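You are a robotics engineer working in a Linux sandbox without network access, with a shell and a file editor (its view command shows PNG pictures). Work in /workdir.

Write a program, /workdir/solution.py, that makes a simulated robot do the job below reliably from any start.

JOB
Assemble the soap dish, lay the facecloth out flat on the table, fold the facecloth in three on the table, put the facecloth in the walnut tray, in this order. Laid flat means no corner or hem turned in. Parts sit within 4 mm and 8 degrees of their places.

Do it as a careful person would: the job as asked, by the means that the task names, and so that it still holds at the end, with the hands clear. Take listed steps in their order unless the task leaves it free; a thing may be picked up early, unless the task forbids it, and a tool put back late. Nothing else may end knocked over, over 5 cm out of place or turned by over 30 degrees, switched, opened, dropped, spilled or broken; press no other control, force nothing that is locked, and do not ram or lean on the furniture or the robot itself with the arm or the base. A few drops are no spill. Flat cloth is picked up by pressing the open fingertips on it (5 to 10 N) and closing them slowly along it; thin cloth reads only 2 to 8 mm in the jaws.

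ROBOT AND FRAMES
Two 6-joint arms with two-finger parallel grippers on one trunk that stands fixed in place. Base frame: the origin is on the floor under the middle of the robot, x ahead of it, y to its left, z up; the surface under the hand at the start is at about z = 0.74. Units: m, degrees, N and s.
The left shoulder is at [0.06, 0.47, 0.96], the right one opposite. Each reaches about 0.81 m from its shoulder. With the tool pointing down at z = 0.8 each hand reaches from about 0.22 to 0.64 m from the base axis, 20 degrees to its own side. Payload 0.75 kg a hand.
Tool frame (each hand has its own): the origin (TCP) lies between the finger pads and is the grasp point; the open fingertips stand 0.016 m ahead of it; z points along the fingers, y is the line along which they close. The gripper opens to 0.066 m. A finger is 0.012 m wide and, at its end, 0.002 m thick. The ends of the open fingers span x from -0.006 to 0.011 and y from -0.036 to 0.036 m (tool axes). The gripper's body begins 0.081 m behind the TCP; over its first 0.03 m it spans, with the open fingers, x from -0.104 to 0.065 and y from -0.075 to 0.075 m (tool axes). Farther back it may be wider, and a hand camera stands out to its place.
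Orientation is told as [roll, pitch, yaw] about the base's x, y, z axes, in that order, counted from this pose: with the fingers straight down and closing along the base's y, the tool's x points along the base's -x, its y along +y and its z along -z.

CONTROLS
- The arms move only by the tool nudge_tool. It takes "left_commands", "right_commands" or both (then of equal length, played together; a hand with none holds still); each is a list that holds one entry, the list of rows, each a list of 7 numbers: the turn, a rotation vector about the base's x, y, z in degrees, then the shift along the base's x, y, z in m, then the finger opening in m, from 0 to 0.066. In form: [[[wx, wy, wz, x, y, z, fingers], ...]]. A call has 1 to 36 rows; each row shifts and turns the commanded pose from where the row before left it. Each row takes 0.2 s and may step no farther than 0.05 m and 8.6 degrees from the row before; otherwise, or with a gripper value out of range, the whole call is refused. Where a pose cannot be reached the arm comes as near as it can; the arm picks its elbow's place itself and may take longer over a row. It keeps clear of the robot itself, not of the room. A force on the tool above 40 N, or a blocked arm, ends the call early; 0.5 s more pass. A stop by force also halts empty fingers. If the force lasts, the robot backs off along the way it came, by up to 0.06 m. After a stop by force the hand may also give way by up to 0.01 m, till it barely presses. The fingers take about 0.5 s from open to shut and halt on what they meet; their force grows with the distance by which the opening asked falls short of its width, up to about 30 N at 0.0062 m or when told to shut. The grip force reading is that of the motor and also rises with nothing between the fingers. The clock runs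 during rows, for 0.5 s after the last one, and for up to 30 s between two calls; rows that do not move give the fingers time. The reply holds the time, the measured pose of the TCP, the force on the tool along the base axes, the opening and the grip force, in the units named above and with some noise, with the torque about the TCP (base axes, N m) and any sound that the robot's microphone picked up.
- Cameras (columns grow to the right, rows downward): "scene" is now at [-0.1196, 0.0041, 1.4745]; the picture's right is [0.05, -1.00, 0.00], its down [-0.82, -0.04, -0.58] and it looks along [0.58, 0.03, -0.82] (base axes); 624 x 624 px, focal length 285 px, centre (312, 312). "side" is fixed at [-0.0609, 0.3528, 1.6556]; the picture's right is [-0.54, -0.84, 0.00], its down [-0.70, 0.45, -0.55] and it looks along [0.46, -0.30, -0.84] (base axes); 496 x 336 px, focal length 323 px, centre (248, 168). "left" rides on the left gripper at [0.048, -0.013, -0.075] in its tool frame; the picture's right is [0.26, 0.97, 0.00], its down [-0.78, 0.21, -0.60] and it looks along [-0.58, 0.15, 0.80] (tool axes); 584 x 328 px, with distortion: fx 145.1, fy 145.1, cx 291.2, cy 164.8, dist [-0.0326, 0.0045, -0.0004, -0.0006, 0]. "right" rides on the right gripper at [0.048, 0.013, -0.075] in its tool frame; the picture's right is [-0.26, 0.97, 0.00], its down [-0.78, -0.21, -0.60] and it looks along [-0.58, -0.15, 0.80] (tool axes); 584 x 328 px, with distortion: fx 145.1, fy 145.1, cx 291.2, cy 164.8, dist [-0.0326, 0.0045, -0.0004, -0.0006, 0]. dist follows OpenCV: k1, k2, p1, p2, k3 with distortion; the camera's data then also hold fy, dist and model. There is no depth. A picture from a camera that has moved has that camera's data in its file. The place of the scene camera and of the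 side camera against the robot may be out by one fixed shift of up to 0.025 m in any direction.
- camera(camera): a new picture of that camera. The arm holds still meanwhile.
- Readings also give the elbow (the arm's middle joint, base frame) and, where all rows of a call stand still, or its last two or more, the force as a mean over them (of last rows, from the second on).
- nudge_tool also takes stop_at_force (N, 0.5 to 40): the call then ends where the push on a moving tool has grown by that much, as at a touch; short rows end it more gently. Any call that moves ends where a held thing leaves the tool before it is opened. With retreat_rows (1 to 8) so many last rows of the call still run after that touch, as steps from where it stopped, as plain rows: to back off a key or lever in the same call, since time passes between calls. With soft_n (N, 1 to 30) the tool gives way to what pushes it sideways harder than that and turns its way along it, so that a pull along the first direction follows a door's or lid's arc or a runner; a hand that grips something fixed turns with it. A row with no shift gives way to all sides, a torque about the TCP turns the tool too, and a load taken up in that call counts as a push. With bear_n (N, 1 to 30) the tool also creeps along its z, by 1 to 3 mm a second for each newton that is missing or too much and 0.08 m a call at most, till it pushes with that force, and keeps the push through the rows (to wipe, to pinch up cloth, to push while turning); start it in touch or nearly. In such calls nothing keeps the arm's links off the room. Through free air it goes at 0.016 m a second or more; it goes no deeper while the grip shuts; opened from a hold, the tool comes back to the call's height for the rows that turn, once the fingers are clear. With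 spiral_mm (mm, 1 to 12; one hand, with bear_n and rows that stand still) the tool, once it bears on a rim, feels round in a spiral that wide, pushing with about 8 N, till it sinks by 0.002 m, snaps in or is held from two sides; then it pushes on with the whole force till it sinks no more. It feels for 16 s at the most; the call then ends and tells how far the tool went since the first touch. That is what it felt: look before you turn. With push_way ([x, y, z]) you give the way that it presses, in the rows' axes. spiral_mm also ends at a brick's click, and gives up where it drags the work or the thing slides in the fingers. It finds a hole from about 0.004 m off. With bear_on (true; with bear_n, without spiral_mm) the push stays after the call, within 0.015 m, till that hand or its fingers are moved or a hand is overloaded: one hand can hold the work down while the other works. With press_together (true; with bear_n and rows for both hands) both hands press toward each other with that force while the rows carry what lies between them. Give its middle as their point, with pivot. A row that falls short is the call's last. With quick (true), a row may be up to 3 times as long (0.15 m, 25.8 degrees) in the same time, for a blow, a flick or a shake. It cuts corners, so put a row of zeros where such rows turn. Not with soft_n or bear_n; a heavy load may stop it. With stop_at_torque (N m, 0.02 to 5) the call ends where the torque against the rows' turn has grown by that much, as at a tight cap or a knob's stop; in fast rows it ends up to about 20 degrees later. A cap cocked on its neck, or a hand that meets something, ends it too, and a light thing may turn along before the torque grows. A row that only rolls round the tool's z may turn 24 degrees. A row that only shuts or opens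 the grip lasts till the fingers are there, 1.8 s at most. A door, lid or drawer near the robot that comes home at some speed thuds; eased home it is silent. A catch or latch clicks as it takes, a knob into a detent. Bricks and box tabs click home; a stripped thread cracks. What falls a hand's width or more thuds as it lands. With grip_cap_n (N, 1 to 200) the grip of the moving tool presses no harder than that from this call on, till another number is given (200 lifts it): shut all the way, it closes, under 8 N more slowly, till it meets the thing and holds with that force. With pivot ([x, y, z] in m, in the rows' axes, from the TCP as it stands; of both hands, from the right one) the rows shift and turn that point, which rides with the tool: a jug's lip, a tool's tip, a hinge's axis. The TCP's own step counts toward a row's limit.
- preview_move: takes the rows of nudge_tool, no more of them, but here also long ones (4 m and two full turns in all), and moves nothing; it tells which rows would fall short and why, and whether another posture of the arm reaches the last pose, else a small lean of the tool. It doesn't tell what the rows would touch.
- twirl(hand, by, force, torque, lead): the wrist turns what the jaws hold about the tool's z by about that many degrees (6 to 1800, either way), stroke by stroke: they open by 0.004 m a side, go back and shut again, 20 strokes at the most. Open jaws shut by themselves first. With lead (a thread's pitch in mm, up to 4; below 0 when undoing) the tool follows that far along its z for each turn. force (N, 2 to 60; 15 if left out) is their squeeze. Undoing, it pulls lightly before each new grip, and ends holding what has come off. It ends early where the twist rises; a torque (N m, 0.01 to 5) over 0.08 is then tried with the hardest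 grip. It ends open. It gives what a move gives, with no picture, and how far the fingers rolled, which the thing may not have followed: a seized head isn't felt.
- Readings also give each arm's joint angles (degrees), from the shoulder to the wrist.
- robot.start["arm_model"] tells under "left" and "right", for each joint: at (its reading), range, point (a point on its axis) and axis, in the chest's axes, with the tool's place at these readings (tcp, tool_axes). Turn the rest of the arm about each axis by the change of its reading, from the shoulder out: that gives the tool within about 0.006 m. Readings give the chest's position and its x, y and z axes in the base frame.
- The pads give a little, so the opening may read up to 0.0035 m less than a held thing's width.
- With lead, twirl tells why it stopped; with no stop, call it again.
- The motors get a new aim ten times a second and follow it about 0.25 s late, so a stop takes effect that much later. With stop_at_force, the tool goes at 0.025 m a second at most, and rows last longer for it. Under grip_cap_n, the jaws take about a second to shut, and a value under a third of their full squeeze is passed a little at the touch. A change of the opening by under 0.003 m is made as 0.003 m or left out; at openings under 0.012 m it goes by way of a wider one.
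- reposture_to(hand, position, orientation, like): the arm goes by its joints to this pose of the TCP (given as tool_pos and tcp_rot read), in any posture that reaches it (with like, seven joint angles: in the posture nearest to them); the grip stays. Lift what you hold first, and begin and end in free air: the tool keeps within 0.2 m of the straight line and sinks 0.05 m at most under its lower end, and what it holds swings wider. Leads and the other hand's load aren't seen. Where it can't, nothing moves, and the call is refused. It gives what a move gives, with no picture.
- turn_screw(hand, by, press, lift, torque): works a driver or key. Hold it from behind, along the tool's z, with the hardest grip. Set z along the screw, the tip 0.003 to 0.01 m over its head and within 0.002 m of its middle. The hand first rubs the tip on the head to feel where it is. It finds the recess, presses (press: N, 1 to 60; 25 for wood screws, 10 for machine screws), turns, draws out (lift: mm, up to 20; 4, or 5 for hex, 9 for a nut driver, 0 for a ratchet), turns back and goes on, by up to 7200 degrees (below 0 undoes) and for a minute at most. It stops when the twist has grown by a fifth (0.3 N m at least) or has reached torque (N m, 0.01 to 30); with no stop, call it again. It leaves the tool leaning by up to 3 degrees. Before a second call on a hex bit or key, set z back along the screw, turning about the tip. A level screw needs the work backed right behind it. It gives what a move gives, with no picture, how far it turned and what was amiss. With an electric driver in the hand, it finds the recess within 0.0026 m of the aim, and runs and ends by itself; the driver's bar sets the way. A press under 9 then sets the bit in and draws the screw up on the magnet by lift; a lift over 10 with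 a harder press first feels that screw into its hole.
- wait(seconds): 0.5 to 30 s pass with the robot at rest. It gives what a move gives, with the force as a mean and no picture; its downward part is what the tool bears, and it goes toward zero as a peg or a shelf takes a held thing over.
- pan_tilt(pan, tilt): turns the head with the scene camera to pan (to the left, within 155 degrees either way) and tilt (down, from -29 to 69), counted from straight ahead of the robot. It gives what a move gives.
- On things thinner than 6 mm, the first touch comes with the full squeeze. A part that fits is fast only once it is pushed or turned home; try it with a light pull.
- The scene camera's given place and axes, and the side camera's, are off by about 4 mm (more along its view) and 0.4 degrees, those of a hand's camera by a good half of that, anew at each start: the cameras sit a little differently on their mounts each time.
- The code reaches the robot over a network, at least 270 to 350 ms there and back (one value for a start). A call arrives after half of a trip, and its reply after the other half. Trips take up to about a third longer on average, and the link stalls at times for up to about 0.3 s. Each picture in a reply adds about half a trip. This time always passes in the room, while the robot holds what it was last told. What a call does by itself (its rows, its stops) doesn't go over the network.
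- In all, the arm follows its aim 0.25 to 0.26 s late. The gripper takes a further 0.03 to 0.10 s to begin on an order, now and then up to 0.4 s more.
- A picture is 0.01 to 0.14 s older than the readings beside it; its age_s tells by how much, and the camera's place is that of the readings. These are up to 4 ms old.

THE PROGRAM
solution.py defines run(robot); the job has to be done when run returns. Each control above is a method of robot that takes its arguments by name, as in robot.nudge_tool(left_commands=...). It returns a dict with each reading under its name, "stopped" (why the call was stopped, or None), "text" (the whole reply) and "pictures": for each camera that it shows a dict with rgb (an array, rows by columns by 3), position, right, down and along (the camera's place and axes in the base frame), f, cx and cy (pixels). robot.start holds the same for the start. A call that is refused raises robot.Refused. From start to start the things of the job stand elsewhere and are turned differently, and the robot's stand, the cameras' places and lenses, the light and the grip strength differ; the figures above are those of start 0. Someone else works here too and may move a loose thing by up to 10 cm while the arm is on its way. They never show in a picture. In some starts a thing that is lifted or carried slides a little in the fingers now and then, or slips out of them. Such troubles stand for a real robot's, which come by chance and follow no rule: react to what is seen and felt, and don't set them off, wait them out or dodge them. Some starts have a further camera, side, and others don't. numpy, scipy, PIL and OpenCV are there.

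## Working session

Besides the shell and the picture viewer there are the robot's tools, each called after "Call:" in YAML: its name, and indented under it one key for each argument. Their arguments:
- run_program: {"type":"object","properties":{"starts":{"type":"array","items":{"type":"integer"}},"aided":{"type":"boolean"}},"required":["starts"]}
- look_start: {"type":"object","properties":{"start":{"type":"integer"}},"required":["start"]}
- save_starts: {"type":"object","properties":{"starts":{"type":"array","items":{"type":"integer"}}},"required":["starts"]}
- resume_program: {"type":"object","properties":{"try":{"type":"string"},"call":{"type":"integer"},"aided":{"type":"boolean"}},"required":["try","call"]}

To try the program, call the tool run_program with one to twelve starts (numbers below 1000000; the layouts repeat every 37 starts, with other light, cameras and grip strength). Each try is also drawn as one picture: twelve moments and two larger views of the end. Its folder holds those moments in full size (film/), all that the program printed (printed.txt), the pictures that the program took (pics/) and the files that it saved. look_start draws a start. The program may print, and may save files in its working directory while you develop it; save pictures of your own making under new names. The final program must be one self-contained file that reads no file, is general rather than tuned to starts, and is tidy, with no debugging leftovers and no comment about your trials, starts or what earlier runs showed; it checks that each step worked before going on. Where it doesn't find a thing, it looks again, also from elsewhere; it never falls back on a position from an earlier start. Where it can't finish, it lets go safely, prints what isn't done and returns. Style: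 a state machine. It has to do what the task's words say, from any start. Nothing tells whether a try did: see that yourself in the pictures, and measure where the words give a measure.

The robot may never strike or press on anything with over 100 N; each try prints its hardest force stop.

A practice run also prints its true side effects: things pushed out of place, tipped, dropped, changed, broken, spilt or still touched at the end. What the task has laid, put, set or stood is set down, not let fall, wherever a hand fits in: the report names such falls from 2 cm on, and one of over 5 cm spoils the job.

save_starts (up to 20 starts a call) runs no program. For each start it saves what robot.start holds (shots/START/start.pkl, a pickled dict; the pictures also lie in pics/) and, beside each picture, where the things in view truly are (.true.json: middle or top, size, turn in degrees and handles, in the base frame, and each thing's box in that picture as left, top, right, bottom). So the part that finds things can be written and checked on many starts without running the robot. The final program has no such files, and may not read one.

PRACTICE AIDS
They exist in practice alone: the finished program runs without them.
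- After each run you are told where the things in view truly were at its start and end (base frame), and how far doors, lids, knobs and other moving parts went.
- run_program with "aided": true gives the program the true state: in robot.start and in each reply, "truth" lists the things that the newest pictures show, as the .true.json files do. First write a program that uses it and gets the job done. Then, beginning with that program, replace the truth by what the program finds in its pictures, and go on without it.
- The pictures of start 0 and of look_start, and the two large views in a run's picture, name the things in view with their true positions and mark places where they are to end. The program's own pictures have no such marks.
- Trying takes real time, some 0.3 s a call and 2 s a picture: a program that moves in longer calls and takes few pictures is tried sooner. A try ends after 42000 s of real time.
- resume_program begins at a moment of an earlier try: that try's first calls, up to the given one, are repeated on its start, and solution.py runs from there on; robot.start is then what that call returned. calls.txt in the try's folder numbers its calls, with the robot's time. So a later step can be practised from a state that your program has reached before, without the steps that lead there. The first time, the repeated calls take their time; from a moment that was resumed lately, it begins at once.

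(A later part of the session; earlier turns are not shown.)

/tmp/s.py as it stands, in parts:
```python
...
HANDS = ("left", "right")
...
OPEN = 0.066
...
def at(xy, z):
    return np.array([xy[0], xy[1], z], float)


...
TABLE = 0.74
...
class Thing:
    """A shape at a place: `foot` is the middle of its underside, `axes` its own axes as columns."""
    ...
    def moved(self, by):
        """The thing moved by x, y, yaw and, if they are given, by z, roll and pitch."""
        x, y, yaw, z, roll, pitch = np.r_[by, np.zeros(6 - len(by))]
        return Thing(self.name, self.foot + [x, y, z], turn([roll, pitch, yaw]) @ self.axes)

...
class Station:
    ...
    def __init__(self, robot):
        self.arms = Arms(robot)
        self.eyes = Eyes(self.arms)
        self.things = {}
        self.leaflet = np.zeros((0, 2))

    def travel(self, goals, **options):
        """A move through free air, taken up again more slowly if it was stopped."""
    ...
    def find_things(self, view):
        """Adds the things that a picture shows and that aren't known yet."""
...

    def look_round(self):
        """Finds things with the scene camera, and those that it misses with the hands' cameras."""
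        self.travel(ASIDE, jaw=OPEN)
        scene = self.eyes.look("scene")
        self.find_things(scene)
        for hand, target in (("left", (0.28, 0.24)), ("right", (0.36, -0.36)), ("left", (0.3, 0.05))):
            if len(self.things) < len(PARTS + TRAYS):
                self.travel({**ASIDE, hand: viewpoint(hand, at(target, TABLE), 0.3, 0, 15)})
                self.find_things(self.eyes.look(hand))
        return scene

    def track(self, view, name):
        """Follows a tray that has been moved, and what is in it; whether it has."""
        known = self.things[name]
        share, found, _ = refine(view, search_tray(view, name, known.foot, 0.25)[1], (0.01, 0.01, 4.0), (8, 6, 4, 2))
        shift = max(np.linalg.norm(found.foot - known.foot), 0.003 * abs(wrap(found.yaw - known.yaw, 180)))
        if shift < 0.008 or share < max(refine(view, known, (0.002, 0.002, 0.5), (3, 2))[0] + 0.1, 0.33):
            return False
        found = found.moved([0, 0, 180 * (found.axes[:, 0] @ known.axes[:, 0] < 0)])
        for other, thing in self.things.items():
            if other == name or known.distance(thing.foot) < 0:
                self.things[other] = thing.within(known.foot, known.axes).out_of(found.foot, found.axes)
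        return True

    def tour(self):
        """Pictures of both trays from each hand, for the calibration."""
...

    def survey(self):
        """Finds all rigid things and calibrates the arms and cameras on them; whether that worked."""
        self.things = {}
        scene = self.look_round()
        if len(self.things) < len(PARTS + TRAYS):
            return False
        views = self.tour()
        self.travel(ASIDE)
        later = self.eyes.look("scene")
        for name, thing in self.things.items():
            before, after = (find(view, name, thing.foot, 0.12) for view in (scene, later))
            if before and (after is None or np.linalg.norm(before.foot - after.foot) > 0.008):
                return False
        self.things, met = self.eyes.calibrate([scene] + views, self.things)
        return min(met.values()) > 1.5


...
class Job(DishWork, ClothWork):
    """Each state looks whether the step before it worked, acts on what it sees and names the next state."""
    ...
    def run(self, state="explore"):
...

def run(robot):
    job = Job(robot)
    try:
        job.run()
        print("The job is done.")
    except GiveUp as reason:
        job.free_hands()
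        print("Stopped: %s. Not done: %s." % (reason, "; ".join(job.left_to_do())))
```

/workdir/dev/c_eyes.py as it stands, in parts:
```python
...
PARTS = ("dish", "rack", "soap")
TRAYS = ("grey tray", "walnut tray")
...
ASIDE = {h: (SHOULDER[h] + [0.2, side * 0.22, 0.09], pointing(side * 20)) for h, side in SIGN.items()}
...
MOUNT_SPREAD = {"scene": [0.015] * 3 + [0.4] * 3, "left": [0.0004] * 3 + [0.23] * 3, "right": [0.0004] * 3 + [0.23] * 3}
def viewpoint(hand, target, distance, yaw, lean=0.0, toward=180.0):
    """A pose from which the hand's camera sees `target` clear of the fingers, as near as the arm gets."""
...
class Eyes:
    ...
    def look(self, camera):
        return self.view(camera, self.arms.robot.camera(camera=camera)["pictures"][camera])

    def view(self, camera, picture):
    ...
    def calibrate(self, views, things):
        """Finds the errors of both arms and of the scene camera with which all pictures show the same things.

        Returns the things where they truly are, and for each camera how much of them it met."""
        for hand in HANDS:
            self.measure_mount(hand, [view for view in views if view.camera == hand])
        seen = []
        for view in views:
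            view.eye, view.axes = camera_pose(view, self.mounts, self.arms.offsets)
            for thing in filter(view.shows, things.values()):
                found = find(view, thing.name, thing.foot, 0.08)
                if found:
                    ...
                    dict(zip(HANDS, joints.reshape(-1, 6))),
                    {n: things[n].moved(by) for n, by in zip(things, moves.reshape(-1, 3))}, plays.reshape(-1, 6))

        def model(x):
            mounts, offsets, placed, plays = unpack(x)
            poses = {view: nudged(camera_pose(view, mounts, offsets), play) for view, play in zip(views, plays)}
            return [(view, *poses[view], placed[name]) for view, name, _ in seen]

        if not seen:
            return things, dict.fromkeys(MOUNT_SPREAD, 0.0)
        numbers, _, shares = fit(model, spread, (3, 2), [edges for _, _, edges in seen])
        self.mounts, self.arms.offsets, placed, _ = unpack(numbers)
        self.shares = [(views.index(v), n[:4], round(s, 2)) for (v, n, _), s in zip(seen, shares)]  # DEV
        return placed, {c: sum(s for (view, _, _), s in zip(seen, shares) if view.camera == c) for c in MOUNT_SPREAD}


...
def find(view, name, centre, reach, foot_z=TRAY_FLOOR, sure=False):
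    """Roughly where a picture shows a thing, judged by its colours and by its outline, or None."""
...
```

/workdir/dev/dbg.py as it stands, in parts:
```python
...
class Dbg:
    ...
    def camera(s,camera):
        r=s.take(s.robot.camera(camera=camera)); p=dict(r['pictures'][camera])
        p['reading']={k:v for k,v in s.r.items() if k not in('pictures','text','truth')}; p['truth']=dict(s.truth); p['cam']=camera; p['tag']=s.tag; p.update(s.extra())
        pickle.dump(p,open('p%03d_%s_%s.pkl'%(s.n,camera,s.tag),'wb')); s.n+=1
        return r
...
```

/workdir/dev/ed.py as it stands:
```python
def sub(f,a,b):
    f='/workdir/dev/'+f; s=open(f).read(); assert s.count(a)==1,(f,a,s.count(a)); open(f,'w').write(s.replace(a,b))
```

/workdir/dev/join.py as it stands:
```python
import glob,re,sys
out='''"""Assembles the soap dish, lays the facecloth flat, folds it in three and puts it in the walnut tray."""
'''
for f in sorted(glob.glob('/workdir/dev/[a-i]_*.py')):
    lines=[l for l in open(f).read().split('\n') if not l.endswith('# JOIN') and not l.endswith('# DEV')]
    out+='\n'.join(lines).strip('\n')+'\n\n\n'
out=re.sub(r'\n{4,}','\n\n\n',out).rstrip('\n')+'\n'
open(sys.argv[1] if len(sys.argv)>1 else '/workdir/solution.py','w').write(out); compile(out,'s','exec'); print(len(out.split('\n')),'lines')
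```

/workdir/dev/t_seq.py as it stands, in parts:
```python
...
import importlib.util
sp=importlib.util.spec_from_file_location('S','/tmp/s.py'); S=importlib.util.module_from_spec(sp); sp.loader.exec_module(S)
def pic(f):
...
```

```bash
cd /workdir/dev && python3 - <<'E'
from ed import sub
sub('c_eyes.py','''        Returns the things where they truly are, and for each camera how much of them it met."""''','''        Returns the things where they truly are, and how much outline was met by each camera and of each thing."""''')
sub('c_eyes.py','''        if not seen:
            return things, dict.fromkeys(MOUNT_SPREAD, 0.0)
''','''        met = dict.fromkeys([*MOUNT_SPREAD, *things], 0.0)
        if not seen:
            return things, met
''')
sub('c_eyes.py','''        return placed, {c: sum(s for (view, _, _), s in zip(seen, shares) if view.camera == c) for c in MOUNT_SPREAD}
''','''        for (view, name, _), share in zip(seen, shares):
            met[view.camera] += share
            met[name] += share * (view.camera in HANDS)
        return placed, met
''')
sub('e_base.py','''        self.leaflet = np.zeros((0, 2))
''','''        self.leaflet = np.zeros((0, 2))
        self.hands_first = False
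''')
s=open('e_base.py').read()
a=s.index('    def look_round(self):'); b=s.index('    def track(self')
s=s[:a]+'''    def look_round(self):
        """Finds things with the scene camera and the hands' cameras, the later ones looking for what is missing."""
        self.travel(ASIDE, jaw=OPEN)
        scene = self.eyes.look("scene")
        if not self.hands_first:
            self.find_things(scene)
        for hand, target in (("left", (0.28, 0.24)), ("right", (0.36, -0.36)), ("left", (0.3, 0.05))):
            if len(self.things) < len(PARTS + TRAYS):
                self.travel({**ASIDE, hand: viewpoint(hand, at(target, TABLE), 0.3, 0, 15)})
                self.find_things(self.eyes.look(hand))
        if self.hands_first:
            self.find_things(scene)
        return scene

'''+s[b:]
a=s.index('    def survey(self):')
s=s[:a]+'''    def moved_since(self, scene):
        """Whether any thing has been moved since this picture of the scene camera."""
        self.travel(ASIDE)
        later = self.eyes.look("scene")
        for name, thing in self.things.items():
            before, after = (find(view, name, thing.foot, 0.12) for view in (scene, later))
            if before and (after is None or np.linalg.norm(before.foot - after.foot) > 0.008):
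                print("   moved:", name)  # DEV
                return True
        return False

    def survey(self):
        """Finds all rigid things and calibrates the arms and cameras on them; whether that worked.

        Where a thing is missing or no hand's camera confirms it, the next survey begins with the other cameras."""
        self.things = {}
        scene = self.look_round()
        if len(self.things) == len(PARTS + TRAYS):
            views = self.tour()
            if self.moved_since(scene):
                return False
            self.things, met = self.eyes.calibrate([scene] + views, self.things)
            print("   met", {k: round(v, 1) for k, v in met.items()})  # DEV
            confirmed = self.hands_first or all(met[name] for name in self.things)
            if confirmed and min(met[camera] for camera in MOUNT_SPREAD) > 1.5:
                return True
        self.hands_first = not self.hands_first
        return False
'''
open('e_base.py','w').write(s)
E
cd /workdir && python3 dev/join.py && cp solution.py /tmp/s.py && awk 'length>120' solution.py && python3 - <<'E'
# test version: provokes the recovery paths, then assembles only
s=open('/tmp/s.py').read()
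s=s.replace('''def run(robot):
    job = Job(robot)
    try:
        job.run()''','''def run(robot):
    import os
    n = int(os.getcwd().split("start")[-1].split("_")[0])
    job = Job(robot)
    real = job.find_things
    def wrong(view):
        first = not job.things
        real(view)
        if first and job.visits["explore"] == 1 and n != 600:
            if n % 2:
                job.things["walnut tray"] = job.things["walnut tray"].moved([0.1, 0.4, 0])
            else:
                job.things["soap"] = job.things["soap"].moved([0.1, -0.35, 0])
    job.find_things = wrong
    try:
        state = "explore"
        while state != "flatten" and sum(job.visits.values()) < 14:
            job.visits[state] += 1
            was, state = state, getattr(job, state)()
            print(was, "->", state, job.hands_first, job.arms.reply["t"])
            if was == "explore" and n == 637 - 37 * 10 and state == "assemble" and not job.visits["assemble"]:
                job.things["dish"] = Thing("dish", job.things["soap"].foot + [0.008, -0.01, 0], job.things["soap"].axes)
        print([(k, (t.foot * 1000).round().tolist()) for k, t in job.things.items()])''')
open('/workdir/solution.py','w').write(s)
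E
```

```text
1820 lines
```

Call:
run_program:
  starts: [600,267,329,240,413,420]

```text
start 600: the program ran to its end; ended at 141 s after 79 calls; force stops 0; side effects: none; picture: runs/073_start600/film.png
truly, at the start (base frame, m): china soap dish middle [0.255, 0.154, 0.755], turned -5.0 degrees; bamboo soap rack middle [0.263, 0.254, 0.756], turned -5.0 degrees; pink rose soap middle [0.27, 0.342, 0.758], turned -5.0 degrees; facecloth middle [0.506, 0.289, 0.757], its own corners [[0.621, 0.295, 0.744], [0.508, 0.332, 0.743], [0.512, 0.355, 0.762], [0.431, 0.147, 0.743]], 35% lying open; table top [0.538, -0.178, 0.74], turned 90.0 degrees; walnut tray top [0.395, -0.378, 0.746], turned 88.0 degrees; grey soap tray middle [0.262, 0.242, 0.746], turned -95.0 degrees; walnut tray middle [0.395, -0.378, 0.753], turned -92.0 degrees
truly, at the end (base frame, m): china soap dish middle [0.255, 0.152, 0.755], turned -4.0 degrees; bamboo soap rack middle [0.255, 0.151, 0.762], turned -4.0 degrees; pink rose soap middle [0.254, 0.151, 0.785], turned -4.0 degrees; facecloth middle [0.506, 0.289, 0.757], its own corners [[0.621, 0.295, 0.744], [0.508, 0.332, 0.743], [0.512, 0.355, 0.762], [0.431, 0.147, 0.743]], 35% lying open; table top [0.538, -0.178, 0.74], turned 90.0 degrees; walnut tray top [0.395, -0.378, 0.746], turned 88.0 degrees; walnut tray middle [0.395, -0.378, 0.753], turned -92.0 degrees
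explore -> assemble False 40.6
assemble -> assemble False 94.0
assemble -> assemble False 132.9
assemble -> flatten False 140.8
[('soap', [258.0, 148.0, 772.0]), ('dish', [259.0, 149.0, 746.0]), ('rack', [259.0, 149.0, 752.0]), ('grey tray', [267.0, 239.0, 740.0]), ('walnut tray', [399.0, -384.0, 740.0])]
The job is done.

start 267: the program ran to its end; ended at 201 s after 102 calls; force stops 0; side effects: none; picture: runs/073_start267/film.png
truly, at the start (base frame, m): china soap dish middle [0.255, 0.154, 0.755], turned -5.0 degrees; bamboo soap rack middle [0.263, 0.254, 0.756], turned -5.0 degrees; pink rose soap middle [0.27, 0.342, 0.758], turned -5.0 degrees; facecloth middle [0.506, 0.289, 0.757], its own corners [[0.621, 0.295, 0.744], [0.508, 0.332, 0.743], [0.512, 0.355, 0.762], [0.431, 0.147, 0.743]], 35% lying open; table top [0.538, -0.178, 0.74], turned 90.0 degrees; walnut tray top [0.395, -0.378, 0.746], turned 88.0 degrees; grey soap tray middle [0.262, 0.242, 0.746], turned -95.0 degrees; walnut tray middle [0.395, -0.378, 0.753], turned -92.0 degrees
truly, at the end (base frame, m): china soap dish middle [0.255, 0.152, 0.755], turned -5.0 degrees; bamboo soap rack middle [0.254, 0.152, 0.762], turned -4.0 degrees; pink rose soap middle [0.255, 0.152, 0.785], turned -4.0 degrees; facecloth middle [0.506, 0.289, 0.757], its own corners [[0.621, 0.295, 0.744], [0.508, 0.332, 0.743], [0.512, 0.355, 0.762], [0.431, 0.147, 0.743]], 35% lying open; table top [0.538, -0.178, 0.74], turned 90.0 degrees; walnut tray top [0.395, -0.378, 0.746], turned 88.0 degrees
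explore -> explore True 44.5
explore -> assemble True 97.5
assemble -> assemble True 156.5
assemble -> assemble True 192.9
assemble -> flatten True 201.1
[('soap', [256.0, 150.0, 772.0]), ('dish', [255.0, 150.0, 746.0]), ('rack', [255.0, 149.0, 751.0]), ('grey tray', [264.0, 239.0, 740.0]), ('walnut tray', [388.0, -384.0, 740.0])]
The job is done.

start 329: the program ran to its end; ended at 192 s after 97 calls; force stops 0; side effects: none; picture: runs/073_start329/film.png
truly, at the start (base frame, m): china soap dish middle [0.301, 0.122, 0.755], turned -3.0 degrees; bamboo soap rack middle [0.306, 0.222, 0.756], turned -3.0 degrees; pink rose soap middle [0.311, 0.31, 0.758], turned -3.0 degrees; facecloth middle [0.575, 0.23, 0.757], its own corners [[0.686, 0.205, 0.743], [0.592, 0.276, 0.743], [0.529, 0.365, 0.761], [0.475, 0.108, 0.744]], 40% lying open; table top [0.588, -0.228, 0.74], turned 90.0 degrees; walnut tray top [0.387, -0.428, 0.746], turned 88.0 degrees; grey soap tray middle [0.306, 0.21, 0.746], turned -93.0 degrees; walnut tray middle [0.387, -0.428, 0.753], turned -92.0 degrees
truly, at the end (base frame, m): china soap dish middle [0.301, 0.119, 0.755], turned -3.0 degrees; bamboo soap rack middle [0.301, 0.12, 0.762], turned -3.0 degrees; pink rose soap middle [0.3, 0.119, 0.785], turned -3.0 degrees; facecloth middle [0.575, 0.23, 0.757], its own corners [[0.686, 0.205, 0.743], [0.592, 0.276, 0.743], [0.529, 0.365, 0.761], [0.475, 0.108, 0.744]], 40% lying open; table top [0.588, -0.228, 0.74], turned 90.0 degrees; walnut tray top [0.387, -0.428, 0.746], turned 88.0 degrees; walnut tray middle [0.387, -0.428, 0.753], turned -92.0 degrees
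explore -> explore True 41.1
explore -> assemble True 95.1
assemble -> assemble True 146.2
assemble -> assemble True 183.7
assemble -> flatten True 191.6
[('soap', [297.0, 124.0, 772.0]), ('dish', [298.0, 123.0, 746.0]), ('rack', [298.0, 124.0, 752.0]), ('grey tray', [301.0, 214.0, 740.0]), ('walnut tray', [387.0, -423.0, 740.0])]
The job is done.

start 240: the program ran to its end; ended at 220 s after 97 calls; force stops 0; side effects: none; picture: runs/073_start240/film.png
truly, at the start (base frame, m): china soap dish middle [0.264, 0.059, 0.755], turned 7.0 degrees; bamboo soap rack middle [0.251, 0.159, 0.756], turned 7.0 degrees; pink rose soap middle [0.24, 0.246, 0.758], turned 7.0 degrees; facecloth middle [0.493, 0.168, 0.757], its own corners [[0.607, 0.158, 0.744], [0.498, 0.213, 0.743], [0.438, 0.293, 0.772], [0.414, 0.03, 0.743]], 38% lying open; table top [0.538, -0.278, 0.74], turned 90.0 degrees; walnut tray top [0.396, -0.516, 0.746], turned 92.0 degrees; grey soap tray middle [0.253, 0.147, 0.746], turned -83.0 degrees; walnut tray middle [0.396, -0.516, 0.753], turned -88.0 degrees
truly, at the end (base frame, m): china soap dish middle [0.264, 0.057, 0.755], turned 7.0 degrees; bamboo soap rack middle [0.262, 0.057, 0.762], turned 7.0 degrees; pink rose soap middle [0.264, 0.056, 0.785], turned 7.0 degrees; facecloth middle [0.493, 0.168, 0.757], its own corners [[0.607, 0.158, 0.744], [0.498, 0.213, 0.743], [0.438, 0.293, 0.772], [0.414, 0.03, 0.743]], 38% lying open; table top [0.538, -0.278, 0.74], turned 90.0 degrees; walnut tray top [0.396, -0.516, 0.746], turned 92.0 degrees; walnut tray middle [0.396, -0.516, 0.753], turned -88.0 degrees
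explore -> explore True 51.4
explore -> assemble True 112.6
assemble -> assemble True 171.4
assemble -> assemble True 211.0
assemble -> flatten True 219.6
[('soap', [267.0, 58.0, 772.0]), ('dish', [267.0, 59.0, 746.0]), ('rack', [265.0, 59.0, 752.0]), ('grey tray', [257.0, 150.0, 740.0]), ('walnut tray', [402.0, -514.0, 740.0])]
The job is done.

start 413: the program ran to its end; ended at 209 s after 97 calls; force stops 0; side effects: none; picture: runs/073_start413/film.png
truly, at the start (base frame, m): china soap dish middle [0.294, 0.104, 0.755], turned -7.0 degrees; bamboo soap rack middle [0.307, 0.203, 0.756], turned -7.0 degrees; pink rose soap middle [0.296, 0.29, 0.758], turned 129.0 degrees; facecloth middle [0.548, 0.168, 0.758], its own corners [[0.664, 0.18, 0.746], [0.544, 0.222, 0.743], [0.546, 0.239, 0.763], [0.504, 0.015, 0.743]], 34% lying open; table top [0.588, -0.229, 0.74], turned 90.0 degrees; walnut tray top [0.411, -0.438, 0.746], turned 76.0 degrees; grey soap tray middle [0.305, 0.192, 0.746], turned -97.0 degrees; walnut tray middle [0.411, -0.438, 0.753], turned -104.0 degrees
truly, at the end (base frame, m): china soap dish middle [0.294, 0.102, 0.755], turned -7.0 degrees; bamboo soap rack middle [0.294, 0.101, 0.762], turned -7.0 degrees; pink rose soap middle [0.293, 0.101, 0.785], turned 172.0 degrees; facecloth middle [0.548, 0.168, 0.758], its own corners [[0.664, 0.18, 0.746], [0.544, 0.222, 0.743], [0.546, 0.239, 0.763], [0.504, 0.015, 0.743]], 34% lying open; table top [0.588, -0.229, 0.74], turned 90.0 degrees; walnut tray top [0.411, -0.438, 0.746], turned 76.0 degrees; walnut tray middle [0.411, -0.438, 0.753], turned -104.0 degrees
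explore -> explore True 49.7
explore -> assemble True 105.6
assemble -> assemble True 161.5
assemble -> assemble True 200.7
assemble -> flatten True 208.9
[('soap', [291.0, 103.0, 772.0]), ('dish', [291.0, 103.0, 746.0]), ('rack', [292.0, 103.0, 752.0]), ('grey tray', [302.0, 193.0, 740.0]), ('walnut tray', [410.0, -438.0, 740.0])]
The job is done.

start 420: the program ran to its end; ended at 220 s after 111 calls; force stops 0; side effects: none; picture: runs/073_start420/film.png
truly, at the start (base frame, m): china soap dish middle [0.295, 0.114, 0.755], turned 5.0 degrees; bamboo soap rack middle [0.287, 0.214, 0.756], turned 5.0 degrees; pink rose soap middle [0.279, 0.302, 0.758], turned 5.0 degrees; facecloth middle [0.582, 0.212, 0.757], its own corners [[0.692, 0.181, 0.747], [0.6, 0.258, 0.743], [0.561, 0.345, 0.768], [0.486, 0.093, 0.744]], 36% lying open; table top [0.588, -0.229, 0.74], turned 90.0 degrees; walnut tray top [0.424, -0.421, 0.746], turned 89.0 degrees; grey soap tray middle [0.287, 0.202, 0.746], turned -85.0 degrees
truly, at the end (base frame, m): china soap dish middle [0.295, 0.111, 0.755], turned 5.0 degrees; bamboo soap rack middle [0.295, 0.111, 0.762], turned 5.0 degrees; pink rose soap middle [0.295, 0.11, 0.785], turned 5.0 degrees; facecloth middle [0.582, 0.212, 0.757], its own corners [[0.692, 0.181, 0.747], [0.6, 0.258, 0.743], [0.561, 0.345, 0.768], [0.486, 0.093, 0.744]], 36% lying open; table top [0.588, -0.229, 0.74], turned 90.0 degrees; walnut tray top [0.424, -0.421, 0.746], turned 89.0 degrees; walnut tray middle [0.424, -0.421, 0.753], turned -91.0 degrees
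explore -> explore True 39.3
explore -> assemble True 103.1
assemble -> assemble True 156.5
assemble -> assemble True 170.8
assemble -> assemble True 212.2
assemble -> flatten True 220.1
[('soap', [293.0, 111.0, 771.0]), ('dish', [293.0, 111.0, 746.0]), ('rack', [294.0, 111.0, 753.0]), ('grey tray', [286.0, 203.0, 740.0]), ('walnut tray', [422.0, -421.0, 740.0])]
The job is done.
```

```bash
cd /workdir && cp /tmp/s.py solution.py && cat dev/t_final.py && cd dev && python3 - <<'E'
import cv2,glob,numpy as np
fs=sorted(glob.glob('/workdir/runs/073_start420/pics/*_left.png'))[-16:-4]
ims=[]
for f in fs:
    im=cv2.imread(f)[:250,110:520]; cv2.putText(im,f[-12:-9],(5,20),0,0.6,(0,0,255),2); ims.append(im)
cv2.imwrite('/workdir/view/t.png',np.vstack([np.hstack(ims[i:i+4]) for i in range(0,12,4)]))
E
python3 t_final.py 072 1 7
```

```text
"""rows: runs; columns: the last five scene pictures seen from straight above (flat, one fold, two folds, [carried], in tray)"""
import sys,glob,json,cv2,numpy as np
sys.path.insert(0,'/workdir/dev')
import importlib.util
sp=importlib.util.spec_from_file_location('S','/tmp/s.py'); S=importlib.util.module_from_spec(sp); sp.loader.exec_module(S)
def pic(f):
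    p=json.load(open(f[:-4]+'.json')); p['rgb']=cv2.imread(f)[:,:,::-1].copy(); return p
ds=[d for r in sys.argv[1].split(',') for d in sorted(glob.glob('/workdir/runs/%s*'%r))]
lo,hi=(int(sys.argv[2]),int(sys.argv[3])) if len(sys.argv)>3 else (0,6)
cols=[]
for d in ds[lo:hi]:
    fs=sorted(glob.glob(d+'/pics/*_scene.png'))
    col=[]
    for f in [fs[-5],fs[-4],fs[-3],fs[-1]]:
        v=S.View(pic(f)); o=S.find_cloth(v)
        c=o.points.mean(0); plan=S.Plan(c,0.21,0.0016)
        im=cv2.remap(v.rgb,*np.moveaxis(np.float32(plan.pixels(v,0.745)),-1,0),cv2.INTER_CUBIC)[::-1,::-1]
        im=np.uint8(np.clip(im*1.15,0,255)).copy()
        r=o.rectangle(0)
        t=d.split('start')[-1]+' '+f.split('/')[-1][:3]+' %d%%'%(100*o.area/(.32*.28))
        cv2.putText(im,t,(3,12),0,0.42,(255,0,0),1)
        if r: cv2.putText(im,' '.join('%d'%(1000*s) for s in S.sides(r)),(3,258),0,0.42,(255,0,0),1)
        col.append(im)
    cols.append(np.vstack(col))
cv2.imwrite('/workdir/view/s.png',np.hstack(cols)[:,:,::-1])
```

View /workdir/view/t.png

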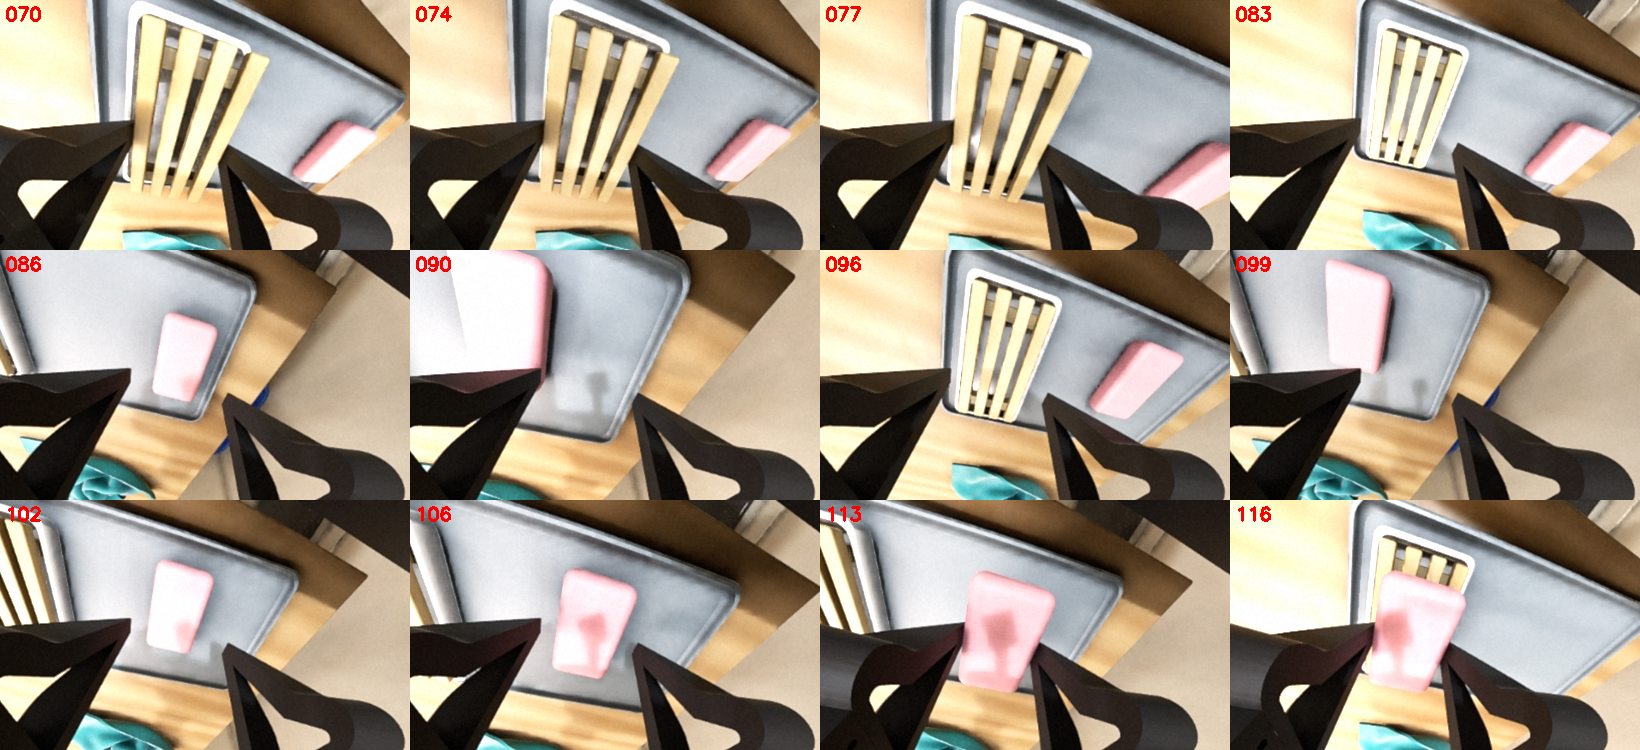

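View /workdir/view/s.png

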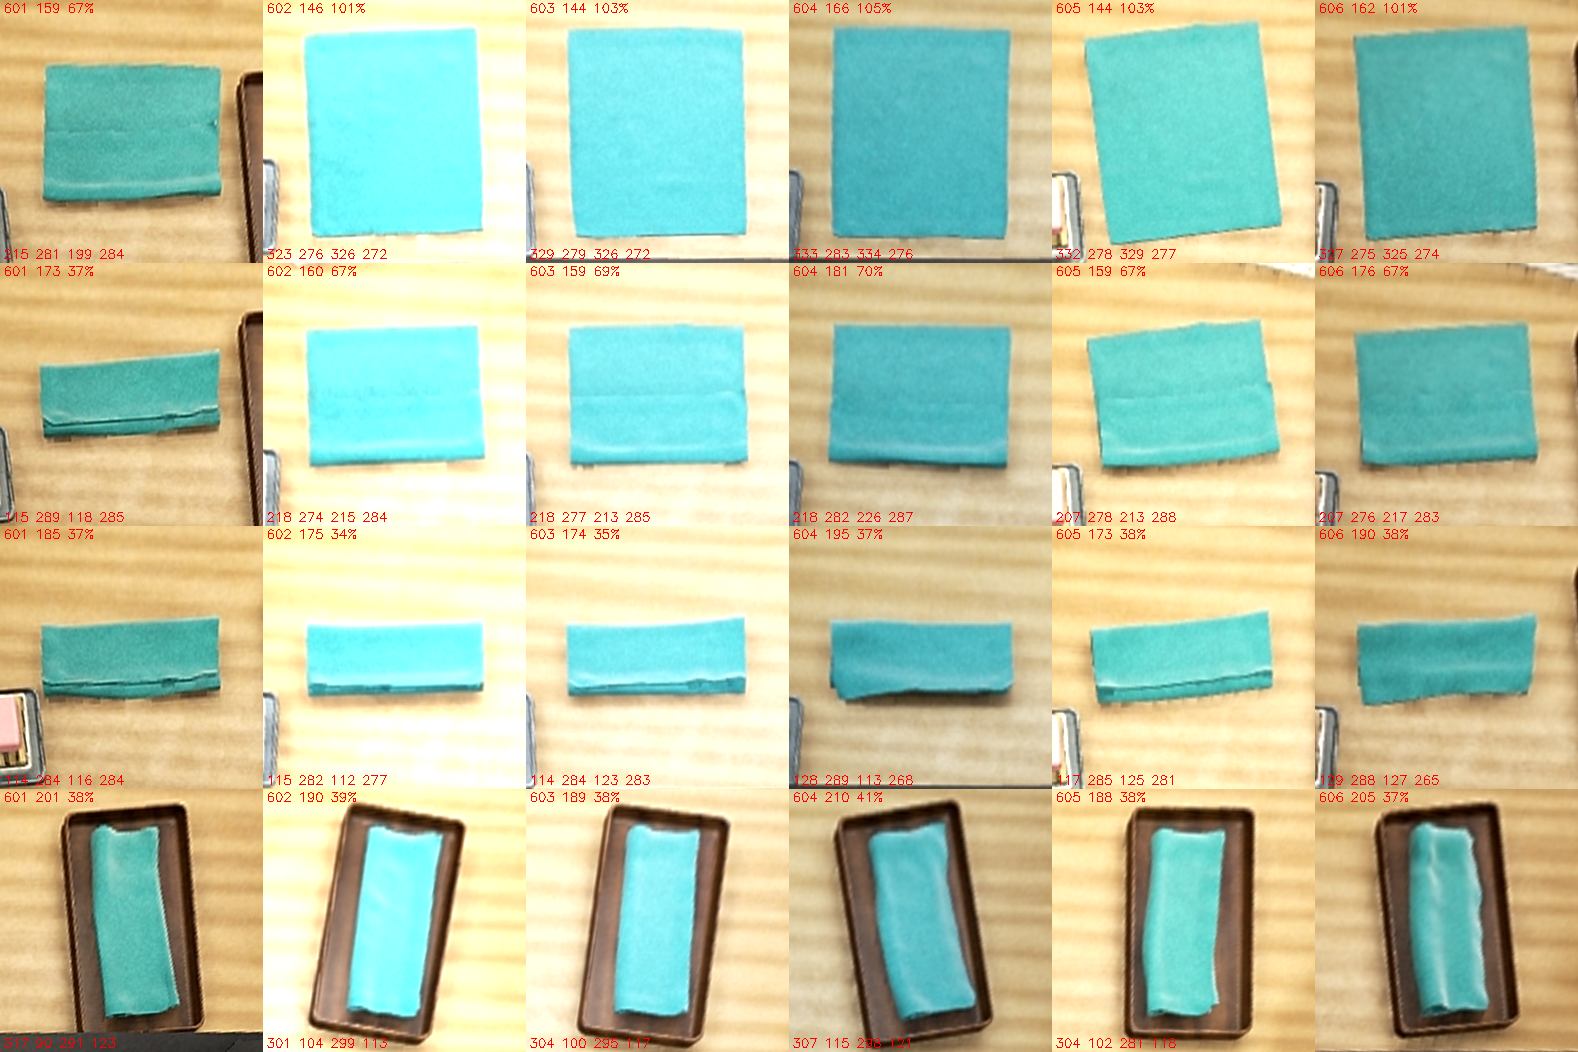

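```bash
cd /workdir/dev && python3 - <<'E'
import cv2,glob,numpy as np
rows=[]
for n in (606,604):
    fs=sorted(glob.glob('/workdir/runs/072_start%d/pics/*.png'%n))
    sc=[f for f in fs if 'scene' in f]; i=fs.index(sc[-4]); print([f[-13:-4] for f in fs[i:]])
    row=[]
    for f in (sc[-4],sc[-3],sc[-1]):
        im=cv2.imread(f)[190:350,250:490]; row.append(cv2.resize(im,(540,360),interpolation=cv2.INTER_CUBIC))
    rows.append(np.hstack(row))
    r=[f for f in fs[i:] if 'right' in f][-1]
    film=sorted(glob.glob('/workdir/runs/072_start%d/film/*'%n)); print([f.split('/')[-1] for f in film])
    im=cv2.resize(cv2.imread(r)[:280,100:520],(810,540),interpolation=cv2.INTER_CUBIC)
    rows.append(im)
cv2.imwrite('/workdir/view/s.png',np.vstack([rows[0],rows[2],np.hstack([rows[1],rows[3]])]))
E
```

```text
['176_scene', '/178_left', '179_right', '190_scene', '192_right', '200_scene', '205_scene', '/208_left']
['00_0s.png', '01_32s.png', '02_57s.png', '03_80s.png', '04_100s.png', '05_127s.png', '06_162s.png', '07_193s.png', '08_225s.png', '09_272s.png', '10_341s.png', '11_400s.png']
['181_scene', '/183_left', '184_right', '195_scene', '197_right', '205_scene', '210_scene', '/213_left']
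['00_0s.png', '01_23s.png', '02_58s.png', '03_81s.png', '04_104s.png', '05_129s.png', '06_169s.png', '07_206s.png', '08_246s.png', '09_301s.png', '10_369s.png', '11_426s.png']
```

View /workdir/view/s.png

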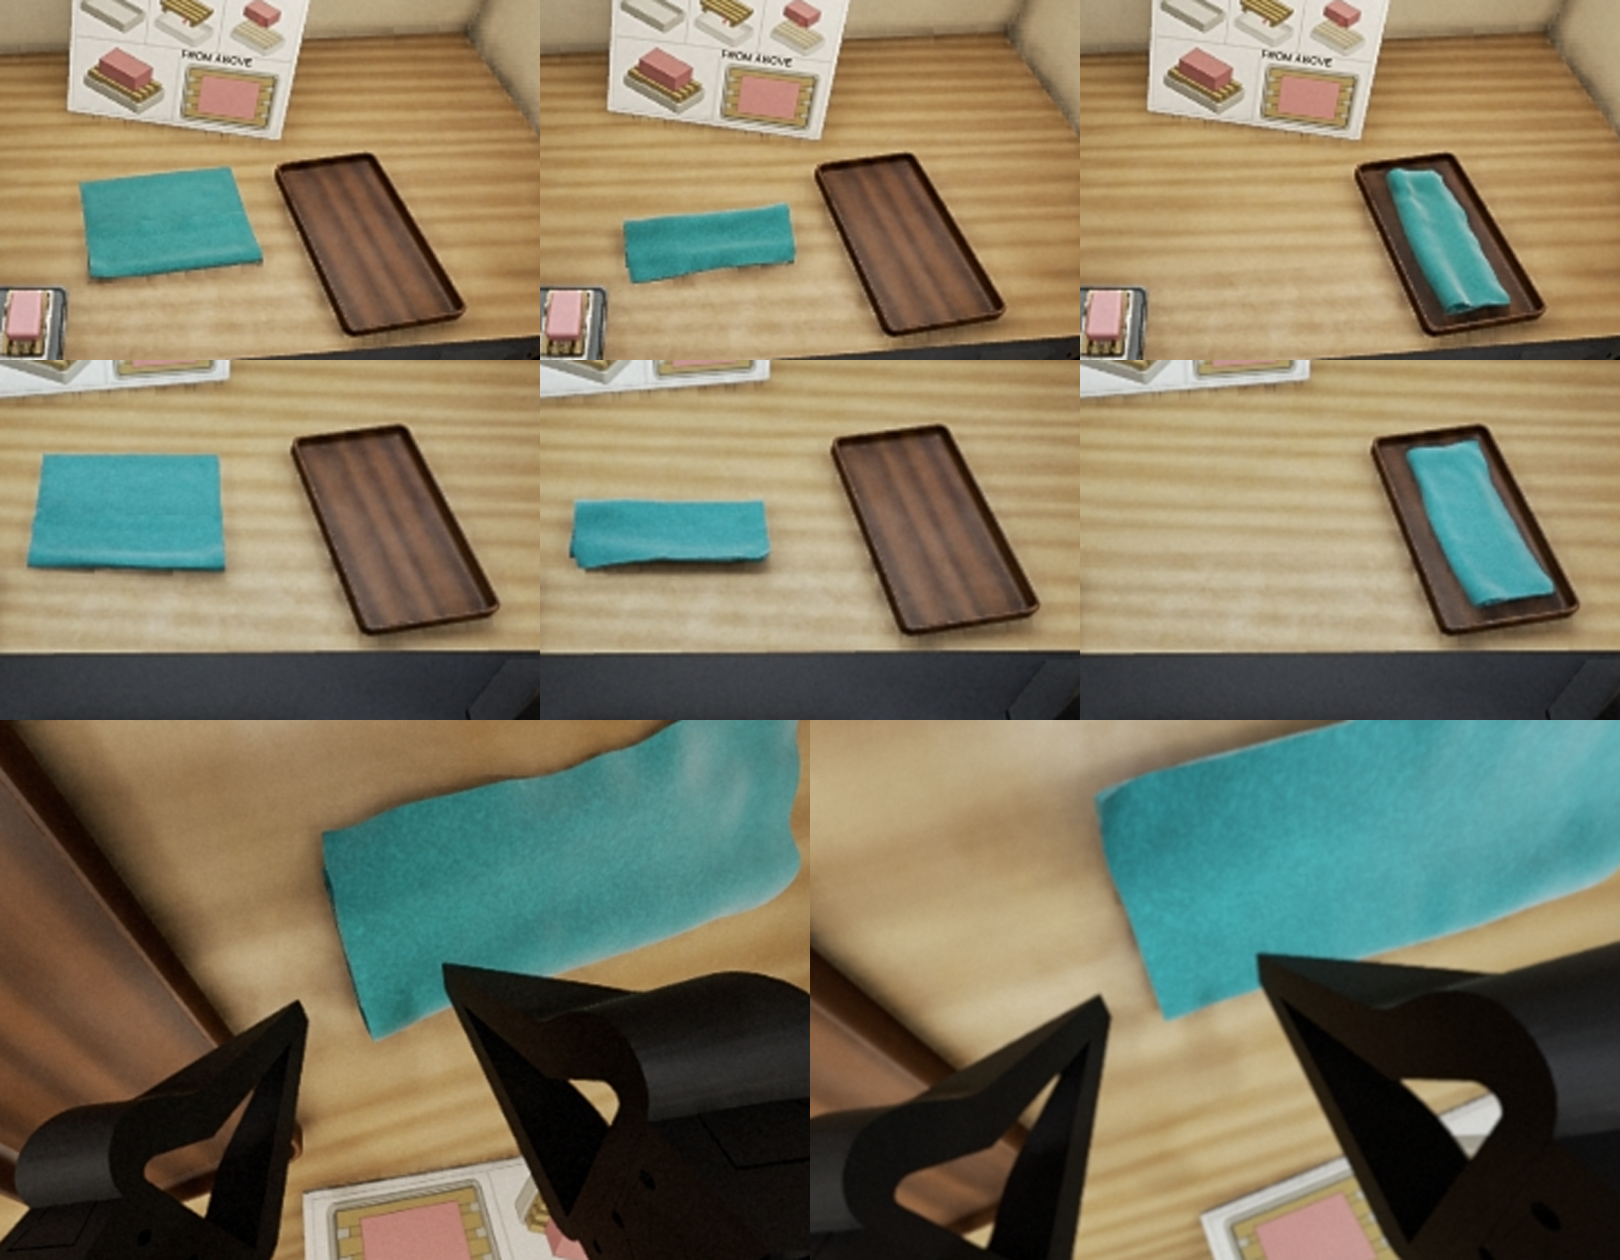

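```bash
cd /workdir && cmp solution.py /tmp/s.py && md5sum solution.py && grep -nE "DEV|JOIN|open\(|import os|pickle|LOG" solution.py; grep -c "print(" solution.py; python3 -m pyflakes solution.py 2>&1 | head; tail -12 solution.py
```

```text
c9077f8a84e53720e391e6f0a8857338  solution.py
21:JOINT_GIVE = np.array([0.40, 0.47, 0.24, 2.5, 1.15, 2.5])                # degrees per N m
202:        lag = -JOINT_GIVE * self.torques(hand)
203:        rising, falling = (-JOINT_GIVE * self.friction[hand][s] for s in (1, -1))
649:JOINT_SPREAD = [1.5, 0.8, 1.0, 3.0, 2.0, 3.0]
730:        spread = np.r_[JOINT_SPREAD * 2, np.ravel(list(MOUNT_SPREAD.values())), [0.05, 0.05, 10.0] * len(things),
3
python3.13: No module named pyflakes
        self.cloth_steps = 3
        return "assemble"


def run(robot):
    job = Job(robot)
    try:
        job.run()
        print("The job is done.")
    except GiveUp as reason:
        job.free_hands()
        print("Stopped: %s. Not done: %s." % (reason, "; ".join(job.left_to_do())))
```

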